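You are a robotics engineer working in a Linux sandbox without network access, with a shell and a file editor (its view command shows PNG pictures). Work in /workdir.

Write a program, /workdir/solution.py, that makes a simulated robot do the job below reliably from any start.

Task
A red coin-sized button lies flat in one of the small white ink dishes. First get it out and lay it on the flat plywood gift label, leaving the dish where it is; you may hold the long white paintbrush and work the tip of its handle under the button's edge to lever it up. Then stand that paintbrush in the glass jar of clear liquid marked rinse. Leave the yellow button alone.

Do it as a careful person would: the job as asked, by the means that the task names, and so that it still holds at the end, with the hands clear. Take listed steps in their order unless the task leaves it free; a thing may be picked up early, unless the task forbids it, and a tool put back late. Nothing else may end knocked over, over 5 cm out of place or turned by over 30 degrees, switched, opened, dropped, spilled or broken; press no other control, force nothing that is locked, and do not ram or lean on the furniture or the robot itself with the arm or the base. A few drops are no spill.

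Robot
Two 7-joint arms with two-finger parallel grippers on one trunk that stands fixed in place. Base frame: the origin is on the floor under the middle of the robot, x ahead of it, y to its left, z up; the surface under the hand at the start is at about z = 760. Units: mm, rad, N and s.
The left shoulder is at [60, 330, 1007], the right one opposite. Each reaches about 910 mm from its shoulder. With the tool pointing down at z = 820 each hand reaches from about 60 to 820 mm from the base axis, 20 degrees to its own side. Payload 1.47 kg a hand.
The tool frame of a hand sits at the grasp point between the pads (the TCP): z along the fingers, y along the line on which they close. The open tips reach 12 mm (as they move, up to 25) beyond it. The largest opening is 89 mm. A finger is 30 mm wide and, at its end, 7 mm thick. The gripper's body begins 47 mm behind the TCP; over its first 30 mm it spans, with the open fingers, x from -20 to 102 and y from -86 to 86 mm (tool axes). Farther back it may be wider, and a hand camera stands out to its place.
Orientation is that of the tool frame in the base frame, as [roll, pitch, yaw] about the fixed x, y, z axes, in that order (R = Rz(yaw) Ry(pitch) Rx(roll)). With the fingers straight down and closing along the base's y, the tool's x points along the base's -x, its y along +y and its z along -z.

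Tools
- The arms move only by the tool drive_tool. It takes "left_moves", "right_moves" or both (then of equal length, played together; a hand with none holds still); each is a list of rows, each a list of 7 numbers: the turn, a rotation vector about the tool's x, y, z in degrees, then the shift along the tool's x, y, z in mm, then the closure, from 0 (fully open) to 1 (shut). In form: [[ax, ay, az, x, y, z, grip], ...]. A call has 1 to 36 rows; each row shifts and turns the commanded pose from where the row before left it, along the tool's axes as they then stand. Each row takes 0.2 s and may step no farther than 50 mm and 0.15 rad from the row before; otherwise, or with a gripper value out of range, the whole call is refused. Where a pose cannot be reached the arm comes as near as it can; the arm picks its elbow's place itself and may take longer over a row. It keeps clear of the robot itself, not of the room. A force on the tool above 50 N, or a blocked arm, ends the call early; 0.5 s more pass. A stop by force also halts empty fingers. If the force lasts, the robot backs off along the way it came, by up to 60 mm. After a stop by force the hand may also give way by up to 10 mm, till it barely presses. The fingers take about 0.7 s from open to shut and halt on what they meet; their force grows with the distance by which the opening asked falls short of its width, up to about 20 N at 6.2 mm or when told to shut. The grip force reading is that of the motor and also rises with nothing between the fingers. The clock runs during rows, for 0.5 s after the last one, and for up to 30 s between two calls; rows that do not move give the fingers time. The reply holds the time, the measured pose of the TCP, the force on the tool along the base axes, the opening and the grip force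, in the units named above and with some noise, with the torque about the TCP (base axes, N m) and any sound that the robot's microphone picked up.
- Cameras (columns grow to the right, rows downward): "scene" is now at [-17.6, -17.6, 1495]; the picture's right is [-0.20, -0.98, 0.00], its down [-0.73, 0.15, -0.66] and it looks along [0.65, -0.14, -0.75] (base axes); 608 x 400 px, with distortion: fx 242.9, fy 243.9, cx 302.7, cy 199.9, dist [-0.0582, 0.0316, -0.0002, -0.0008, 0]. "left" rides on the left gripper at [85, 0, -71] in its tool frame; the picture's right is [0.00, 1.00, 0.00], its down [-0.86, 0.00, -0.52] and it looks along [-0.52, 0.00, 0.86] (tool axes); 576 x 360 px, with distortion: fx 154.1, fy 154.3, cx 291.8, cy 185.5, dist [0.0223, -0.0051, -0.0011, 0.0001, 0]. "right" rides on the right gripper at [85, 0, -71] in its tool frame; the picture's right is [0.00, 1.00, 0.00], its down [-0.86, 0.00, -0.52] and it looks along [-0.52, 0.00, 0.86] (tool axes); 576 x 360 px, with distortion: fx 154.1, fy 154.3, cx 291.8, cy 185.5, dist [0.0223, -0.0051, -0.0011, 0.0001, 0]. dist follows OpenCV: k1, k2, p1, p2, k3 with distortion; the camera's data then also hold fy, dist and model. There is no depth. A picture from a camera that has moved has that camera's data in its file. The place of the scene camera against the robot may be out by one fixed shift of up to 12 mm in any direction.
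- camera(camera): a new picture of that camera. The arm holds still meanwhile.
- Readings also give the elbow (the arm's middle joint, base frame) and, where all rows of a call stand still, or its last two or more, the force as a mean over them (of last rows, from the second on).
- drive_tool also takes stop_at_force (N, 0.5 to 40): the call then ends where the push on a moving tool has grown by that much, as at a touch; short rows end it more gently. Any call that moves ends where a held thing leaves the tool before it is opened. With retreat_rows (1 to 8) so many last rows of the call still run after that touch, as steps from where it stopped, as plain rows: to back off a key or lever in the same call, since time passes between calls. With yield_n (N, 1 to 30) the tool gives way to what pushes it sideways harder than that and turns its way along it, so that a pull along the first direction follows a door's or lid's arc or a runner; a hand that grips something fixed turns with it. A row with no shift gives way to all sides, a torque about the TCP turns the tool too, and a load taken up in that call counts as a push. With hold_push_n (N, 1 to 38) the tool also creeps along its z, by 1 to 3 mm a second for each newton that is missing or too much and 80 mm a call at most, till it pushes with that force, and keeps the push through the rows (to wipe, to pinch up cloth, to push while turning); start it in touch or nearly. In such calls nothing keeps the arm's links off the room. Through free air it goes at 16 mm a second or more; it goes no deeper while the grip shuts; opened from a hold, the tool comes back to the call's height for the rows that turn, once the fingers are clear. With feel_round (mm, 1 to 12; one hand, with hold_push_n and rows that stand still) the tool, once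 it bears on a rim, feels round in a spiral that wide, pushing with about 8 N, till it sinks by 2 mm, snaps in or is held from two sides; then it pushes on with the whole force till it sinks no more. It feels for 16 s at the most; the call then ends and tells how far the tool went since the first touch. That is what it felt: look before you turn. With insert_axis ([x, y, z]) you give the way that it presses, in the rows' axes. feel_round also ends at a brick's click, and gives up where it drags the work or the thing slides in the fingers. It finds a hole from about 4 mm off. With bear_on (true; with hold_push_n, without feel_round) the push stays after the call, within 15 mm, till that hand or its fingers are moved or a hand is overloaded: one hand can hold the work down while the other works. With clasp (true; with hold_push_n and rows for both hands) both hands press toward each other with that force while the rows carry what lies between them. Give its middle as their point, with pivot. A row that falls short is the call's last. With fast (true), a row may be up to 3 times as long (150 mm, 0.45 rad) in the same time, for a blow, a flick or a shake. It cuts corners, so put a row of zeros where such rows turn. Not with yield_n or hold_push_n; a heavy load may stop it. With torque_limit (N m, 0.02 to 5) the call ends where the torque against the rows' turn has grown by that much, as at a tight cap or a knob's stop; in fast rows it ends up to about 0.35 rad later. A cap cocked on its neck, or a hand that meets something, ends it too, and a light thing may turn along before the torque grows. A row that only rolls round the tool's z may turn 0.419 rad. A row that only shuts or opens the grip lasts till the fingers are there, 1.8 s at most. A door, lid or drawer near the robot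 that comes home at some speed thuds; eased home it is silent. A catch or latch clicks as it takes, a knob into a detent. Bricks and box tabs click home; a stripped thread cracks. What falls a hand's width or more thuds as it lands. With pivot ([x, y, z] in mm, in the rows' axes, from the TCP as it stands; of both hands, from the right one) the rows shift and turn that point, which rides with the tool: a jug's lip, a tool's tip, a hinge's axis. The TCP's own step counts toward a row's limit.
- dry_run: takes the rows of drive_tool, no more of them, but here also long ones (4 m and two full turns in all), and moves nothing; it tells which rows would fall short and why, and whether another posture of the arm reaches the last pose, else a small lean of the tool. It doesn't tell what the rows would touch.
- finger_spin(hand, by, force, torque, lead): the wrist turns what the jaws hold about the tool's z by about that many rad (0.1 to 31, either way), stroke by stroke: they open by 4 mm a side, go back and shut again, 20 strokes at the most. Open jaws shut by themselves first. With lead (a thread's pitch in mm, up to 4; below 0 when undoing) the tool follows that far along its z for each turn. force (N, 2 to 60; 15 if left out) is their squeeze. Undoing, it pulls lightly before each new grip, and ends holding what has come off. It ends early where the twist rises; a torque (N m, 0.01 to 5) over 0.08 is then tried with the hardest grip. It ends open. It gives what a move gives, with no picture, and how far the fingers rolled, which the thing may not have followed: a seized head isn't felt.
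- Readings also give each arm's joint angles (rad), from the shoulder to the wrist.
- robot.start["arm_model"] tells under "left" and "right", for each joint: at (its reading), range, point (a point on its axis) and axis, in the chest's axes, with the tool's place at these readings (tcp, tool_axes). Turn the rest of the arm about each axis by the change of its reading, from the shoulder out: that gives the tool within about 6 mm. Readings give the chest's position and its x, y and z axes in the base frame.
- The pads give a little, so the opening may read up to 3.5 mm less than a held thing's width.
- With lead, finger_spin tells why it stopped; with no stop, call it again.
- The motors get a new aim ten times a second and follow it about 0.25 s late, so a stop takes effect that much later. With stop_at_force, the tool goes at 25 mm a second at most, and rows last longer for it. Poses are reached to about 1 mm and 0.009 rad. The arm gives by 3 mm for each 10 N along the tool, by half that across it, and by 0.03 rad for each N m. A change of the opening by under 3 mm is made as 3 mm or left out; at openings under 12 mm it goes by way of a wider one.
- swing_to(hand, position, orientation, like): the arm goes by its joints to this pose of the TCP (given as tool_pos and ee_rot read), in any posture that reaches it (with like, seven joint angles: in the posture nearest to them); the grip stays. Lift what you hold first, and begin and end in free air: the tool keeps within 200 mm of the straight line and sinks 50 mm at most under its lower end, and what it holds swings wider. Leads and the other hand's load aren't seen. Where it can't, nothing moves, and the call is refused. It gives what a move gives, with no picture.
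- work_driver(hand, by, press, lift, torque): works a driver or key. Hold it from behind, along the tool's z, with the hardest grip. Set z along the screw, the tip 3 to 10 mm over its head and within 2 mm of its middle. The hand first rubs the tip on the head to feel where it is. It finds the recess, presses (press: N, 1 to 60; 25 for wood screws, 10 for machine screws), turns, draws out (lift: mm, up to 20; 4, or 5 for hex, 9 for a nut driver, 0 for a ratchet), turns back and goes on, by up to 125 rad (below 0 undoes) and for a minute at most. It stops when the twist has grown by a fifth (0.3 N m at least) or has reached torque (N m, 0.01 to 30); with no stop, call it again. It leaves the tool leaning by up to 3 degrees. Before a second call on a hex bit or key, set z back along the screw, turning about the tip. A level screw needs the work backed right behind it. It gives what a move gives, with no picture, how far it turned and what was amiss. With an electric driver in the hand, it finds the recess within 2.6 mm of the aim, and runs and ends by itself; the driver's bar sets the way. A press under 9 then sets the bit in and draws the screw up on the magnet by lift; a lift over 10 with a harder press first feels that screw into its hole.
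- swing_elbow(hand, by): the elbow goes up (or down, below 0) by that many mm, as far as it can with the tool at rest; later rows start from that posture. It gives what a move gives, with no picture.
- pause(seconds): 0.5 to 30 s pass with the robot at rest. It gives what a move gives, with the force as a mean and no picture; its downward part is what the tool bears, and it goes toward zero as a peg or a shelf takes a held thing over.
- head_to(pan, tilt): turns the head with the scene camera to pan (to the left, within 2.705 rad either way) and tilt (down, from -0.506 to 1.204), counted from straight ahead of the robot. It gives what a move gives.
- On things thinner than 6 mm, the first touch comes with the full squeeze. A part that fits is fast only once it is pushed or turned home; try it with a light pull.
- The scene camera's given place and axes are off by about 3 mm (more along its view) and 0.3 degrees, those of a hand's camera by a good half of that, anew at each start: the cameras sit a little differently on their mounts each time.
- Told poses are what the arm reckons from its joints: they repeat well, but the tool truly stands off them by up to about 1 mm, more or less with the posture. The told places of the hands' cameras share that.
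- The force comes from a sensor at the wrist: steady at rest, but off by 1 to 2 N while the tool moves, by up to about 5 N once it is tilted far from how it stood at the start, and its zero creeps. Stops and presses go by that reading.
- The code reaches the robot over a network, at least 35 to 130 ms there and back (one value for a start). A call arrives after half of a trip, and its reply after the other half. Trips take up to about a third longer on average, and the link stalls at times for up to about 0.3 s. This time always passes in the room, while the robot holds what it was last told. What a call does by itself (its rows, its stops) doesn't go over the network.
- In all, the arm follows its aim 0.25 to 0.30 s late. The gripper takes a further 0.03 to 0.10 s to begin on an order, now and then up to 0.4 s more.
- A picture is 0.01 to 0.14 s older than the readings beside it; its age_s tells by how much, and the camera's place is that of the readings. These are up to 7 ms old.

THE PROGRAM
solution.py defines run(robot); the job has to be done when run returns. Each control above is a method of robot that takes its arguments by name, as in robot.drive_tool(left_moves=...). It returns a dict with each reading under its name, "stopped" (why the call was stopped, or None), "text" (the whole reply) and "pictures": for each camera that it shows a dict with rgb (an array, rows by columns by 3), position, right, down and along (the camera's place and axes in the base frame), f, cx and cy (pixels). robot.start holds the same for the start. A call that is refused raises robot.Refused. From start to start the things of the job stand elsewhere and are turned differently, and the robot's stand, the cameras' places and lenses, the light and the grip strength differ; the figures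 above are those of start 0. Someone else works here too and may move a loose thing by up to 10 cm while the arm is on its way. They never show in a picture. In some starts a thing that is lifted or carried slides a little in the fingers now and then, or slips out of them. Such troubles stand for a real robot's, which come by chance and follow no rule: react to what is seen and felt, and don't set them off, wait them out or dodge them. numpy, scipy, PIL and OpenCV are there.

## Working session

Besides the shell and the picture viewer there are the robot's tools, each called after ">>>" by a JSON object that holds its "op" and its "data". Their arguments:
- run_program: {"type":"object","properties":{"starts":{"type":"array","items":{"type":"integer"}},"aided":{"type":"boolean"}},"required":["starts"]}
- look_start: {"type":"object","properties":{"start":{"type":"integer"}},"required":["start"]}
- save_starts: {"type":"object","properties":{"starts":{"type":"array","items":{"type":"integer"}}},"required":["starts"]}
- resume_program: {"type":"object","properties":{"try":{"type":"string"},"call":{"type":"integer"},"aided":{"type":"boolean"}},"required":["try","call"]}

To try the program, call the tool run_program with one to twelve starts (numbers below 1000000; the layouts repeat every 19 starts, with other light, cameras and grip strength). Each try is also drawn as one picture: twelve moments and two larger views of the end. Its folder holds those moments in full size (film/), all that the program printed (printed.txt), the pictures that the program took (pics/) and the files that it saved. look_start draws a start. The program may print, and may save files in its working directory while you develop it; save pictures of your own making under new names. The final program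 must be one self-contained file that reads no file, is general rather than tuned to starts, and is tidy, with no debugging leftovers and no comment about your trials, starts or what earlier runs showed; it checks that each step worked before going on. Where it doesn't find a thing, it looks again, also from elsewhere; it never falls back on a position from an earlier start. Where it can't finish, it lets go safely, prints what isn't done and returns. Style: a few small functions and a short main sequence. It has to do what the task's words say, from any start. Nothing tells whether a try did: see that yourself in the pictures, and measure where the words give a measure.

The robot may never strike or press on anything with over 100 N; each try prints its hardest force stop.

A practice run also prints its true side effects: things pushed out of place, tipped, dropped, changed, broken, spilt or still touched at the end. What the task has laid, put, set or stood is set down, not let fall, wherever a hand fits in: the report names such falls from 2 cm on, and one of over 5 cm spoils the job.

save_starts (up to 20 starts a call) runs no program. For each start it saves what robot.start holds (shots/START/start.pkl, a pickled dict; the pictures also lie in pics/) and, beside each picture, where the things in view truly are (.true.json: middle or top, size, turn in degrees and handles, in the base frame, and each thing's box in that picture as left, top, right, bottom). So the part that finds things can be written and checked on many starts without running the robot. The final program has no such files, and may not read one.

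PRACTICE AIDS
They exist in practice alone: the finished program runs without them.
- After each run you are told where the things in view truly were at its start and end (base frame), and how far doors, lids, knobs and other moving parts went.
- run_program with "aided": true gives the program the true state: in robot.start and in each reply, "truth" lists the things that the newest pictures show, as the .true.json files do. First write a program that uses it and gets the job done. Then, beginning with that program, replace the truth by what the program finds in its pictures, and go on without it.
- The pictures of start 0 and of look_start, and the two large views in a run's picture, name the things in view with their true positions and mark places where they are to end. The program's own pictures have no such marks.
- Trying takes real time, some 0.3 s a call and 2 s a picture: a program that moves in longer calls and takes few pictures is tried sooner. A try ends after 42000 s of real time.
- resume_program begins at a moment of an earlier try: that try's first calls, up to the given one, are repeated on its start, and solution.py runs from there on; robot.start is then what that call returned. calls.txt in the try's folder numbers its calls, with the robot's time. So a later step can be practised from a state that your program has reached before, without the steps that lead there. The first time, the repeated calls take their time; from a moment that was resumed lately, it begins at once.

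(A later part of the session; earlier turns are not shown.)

View /workdir/dev/bs.png

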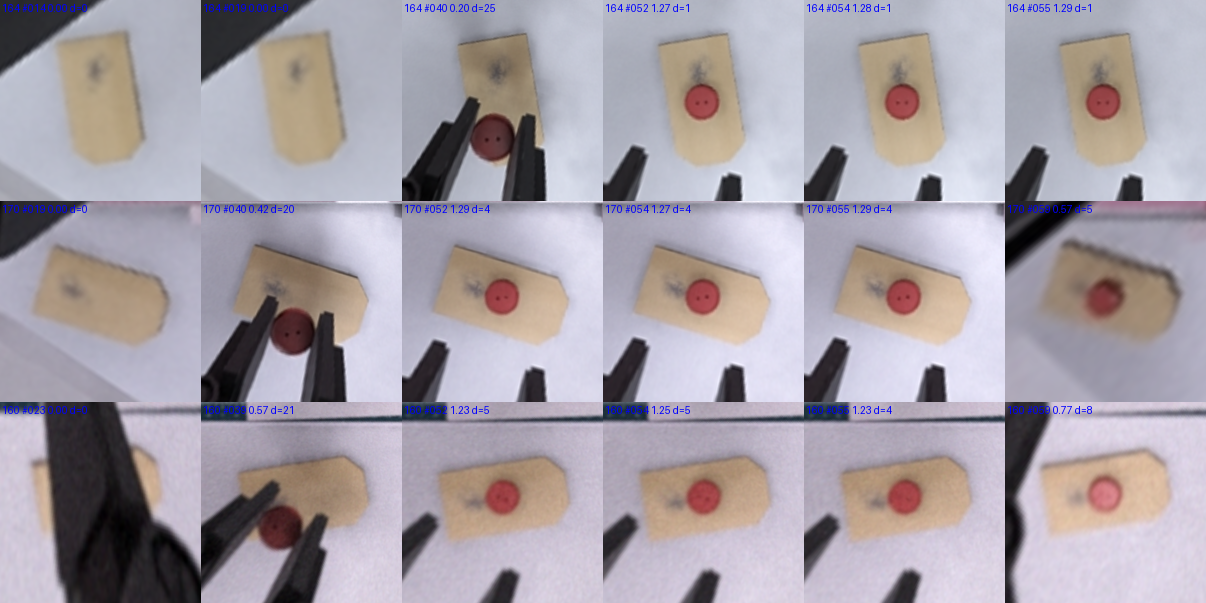

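View /workdir/runs/049_start166/film.png

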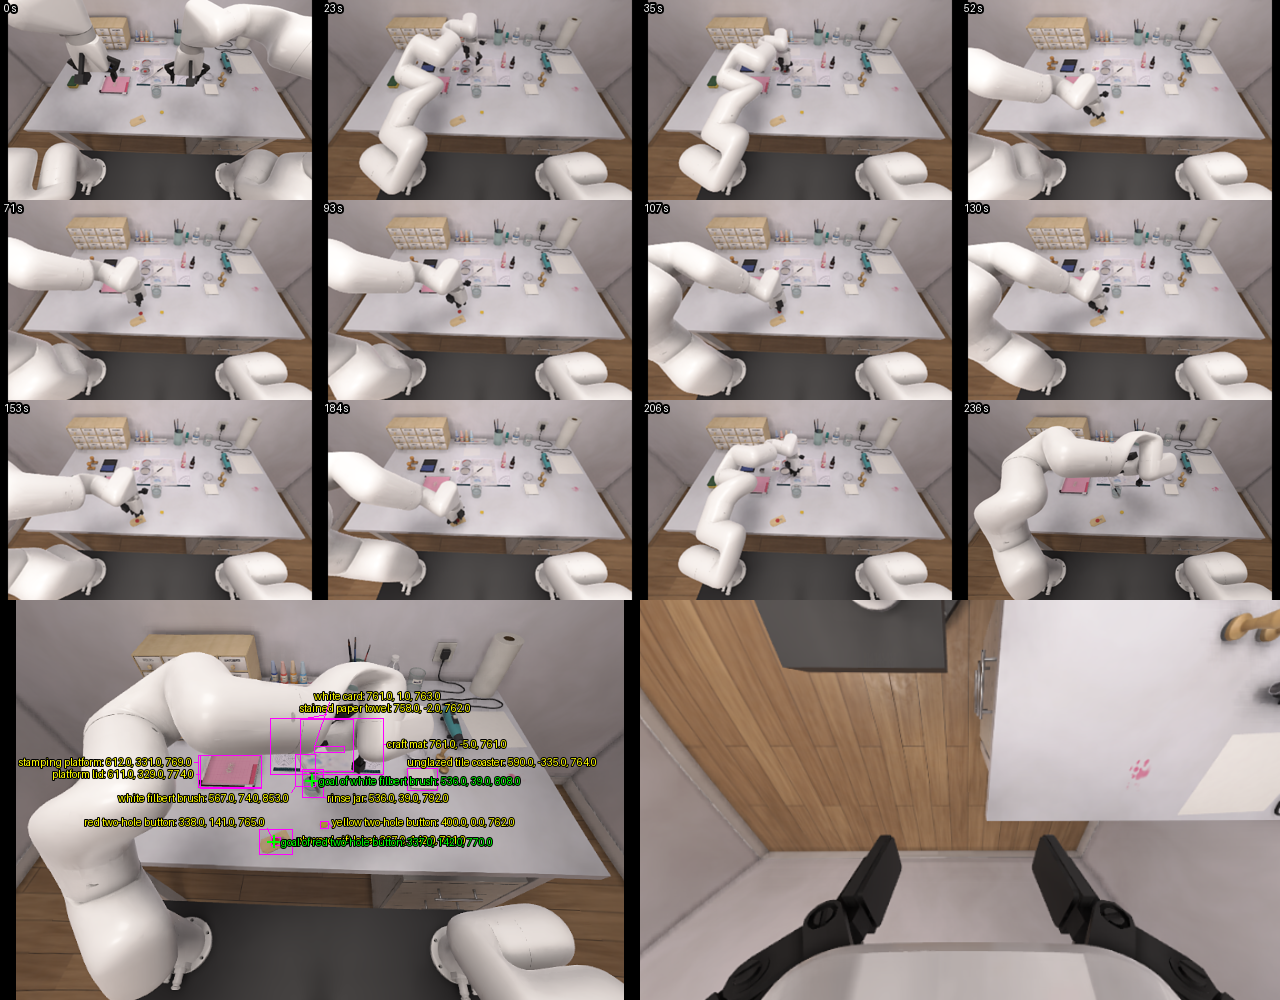

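```bash
cd /workdir && python - <<'EOF'
from PIL import Image
import glob
im=None
for j,d in enumerate(('049_start164','049_start170')):
    fs=sorted(glob.glob(f'runs/{d}/film/*.png'))
    for i,f in enumerate((fs[8],fs[9],fs[11])):
        t=Image.open(f).convert('RGB').resize((532,350))
        if im is None: im=Image.new('RGB',(532*3,700))
        im.paste(t,(532*i,350*j))
im.save('dev/bs.png')
EOF
cmp solution.py runs/049_start171/solution.py && echo "solution = the tried version"; grep -nE "open\(|pickle|truth|import " solution.py; wc -l solution.py; cat runs/049_start*/printed.txt
```

```text
solution = the tried version
5:from collections import namedtuple
6:from contextlib import suppress
8:import cv2
9:import numpy as np
10:from scipy.ndimage import map_coordinates
11:from scipy.spatial.transform import Rotation
680 solution.py
Setback: the held thing slipped out.
Setback: the held thing slipped out.
```

View /workdir/dev/bs.png

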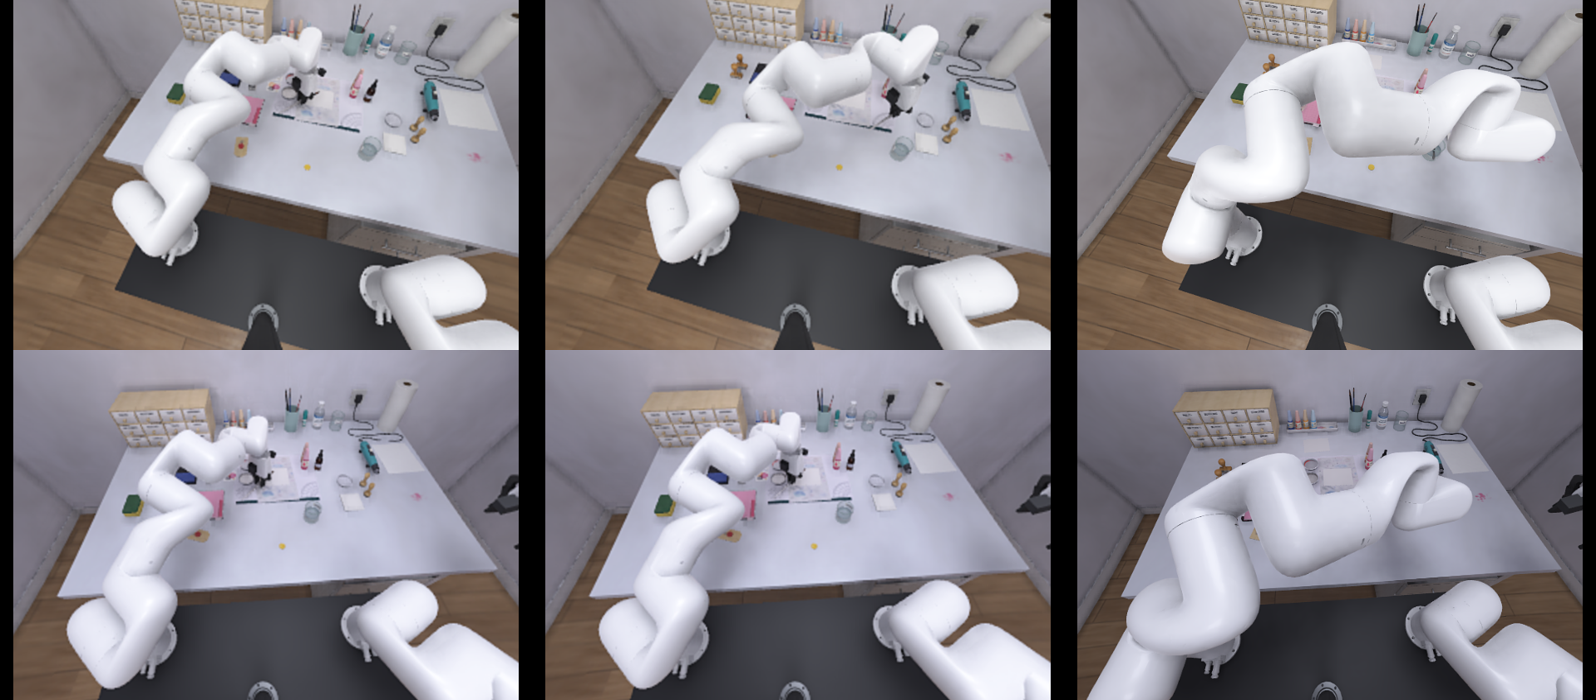

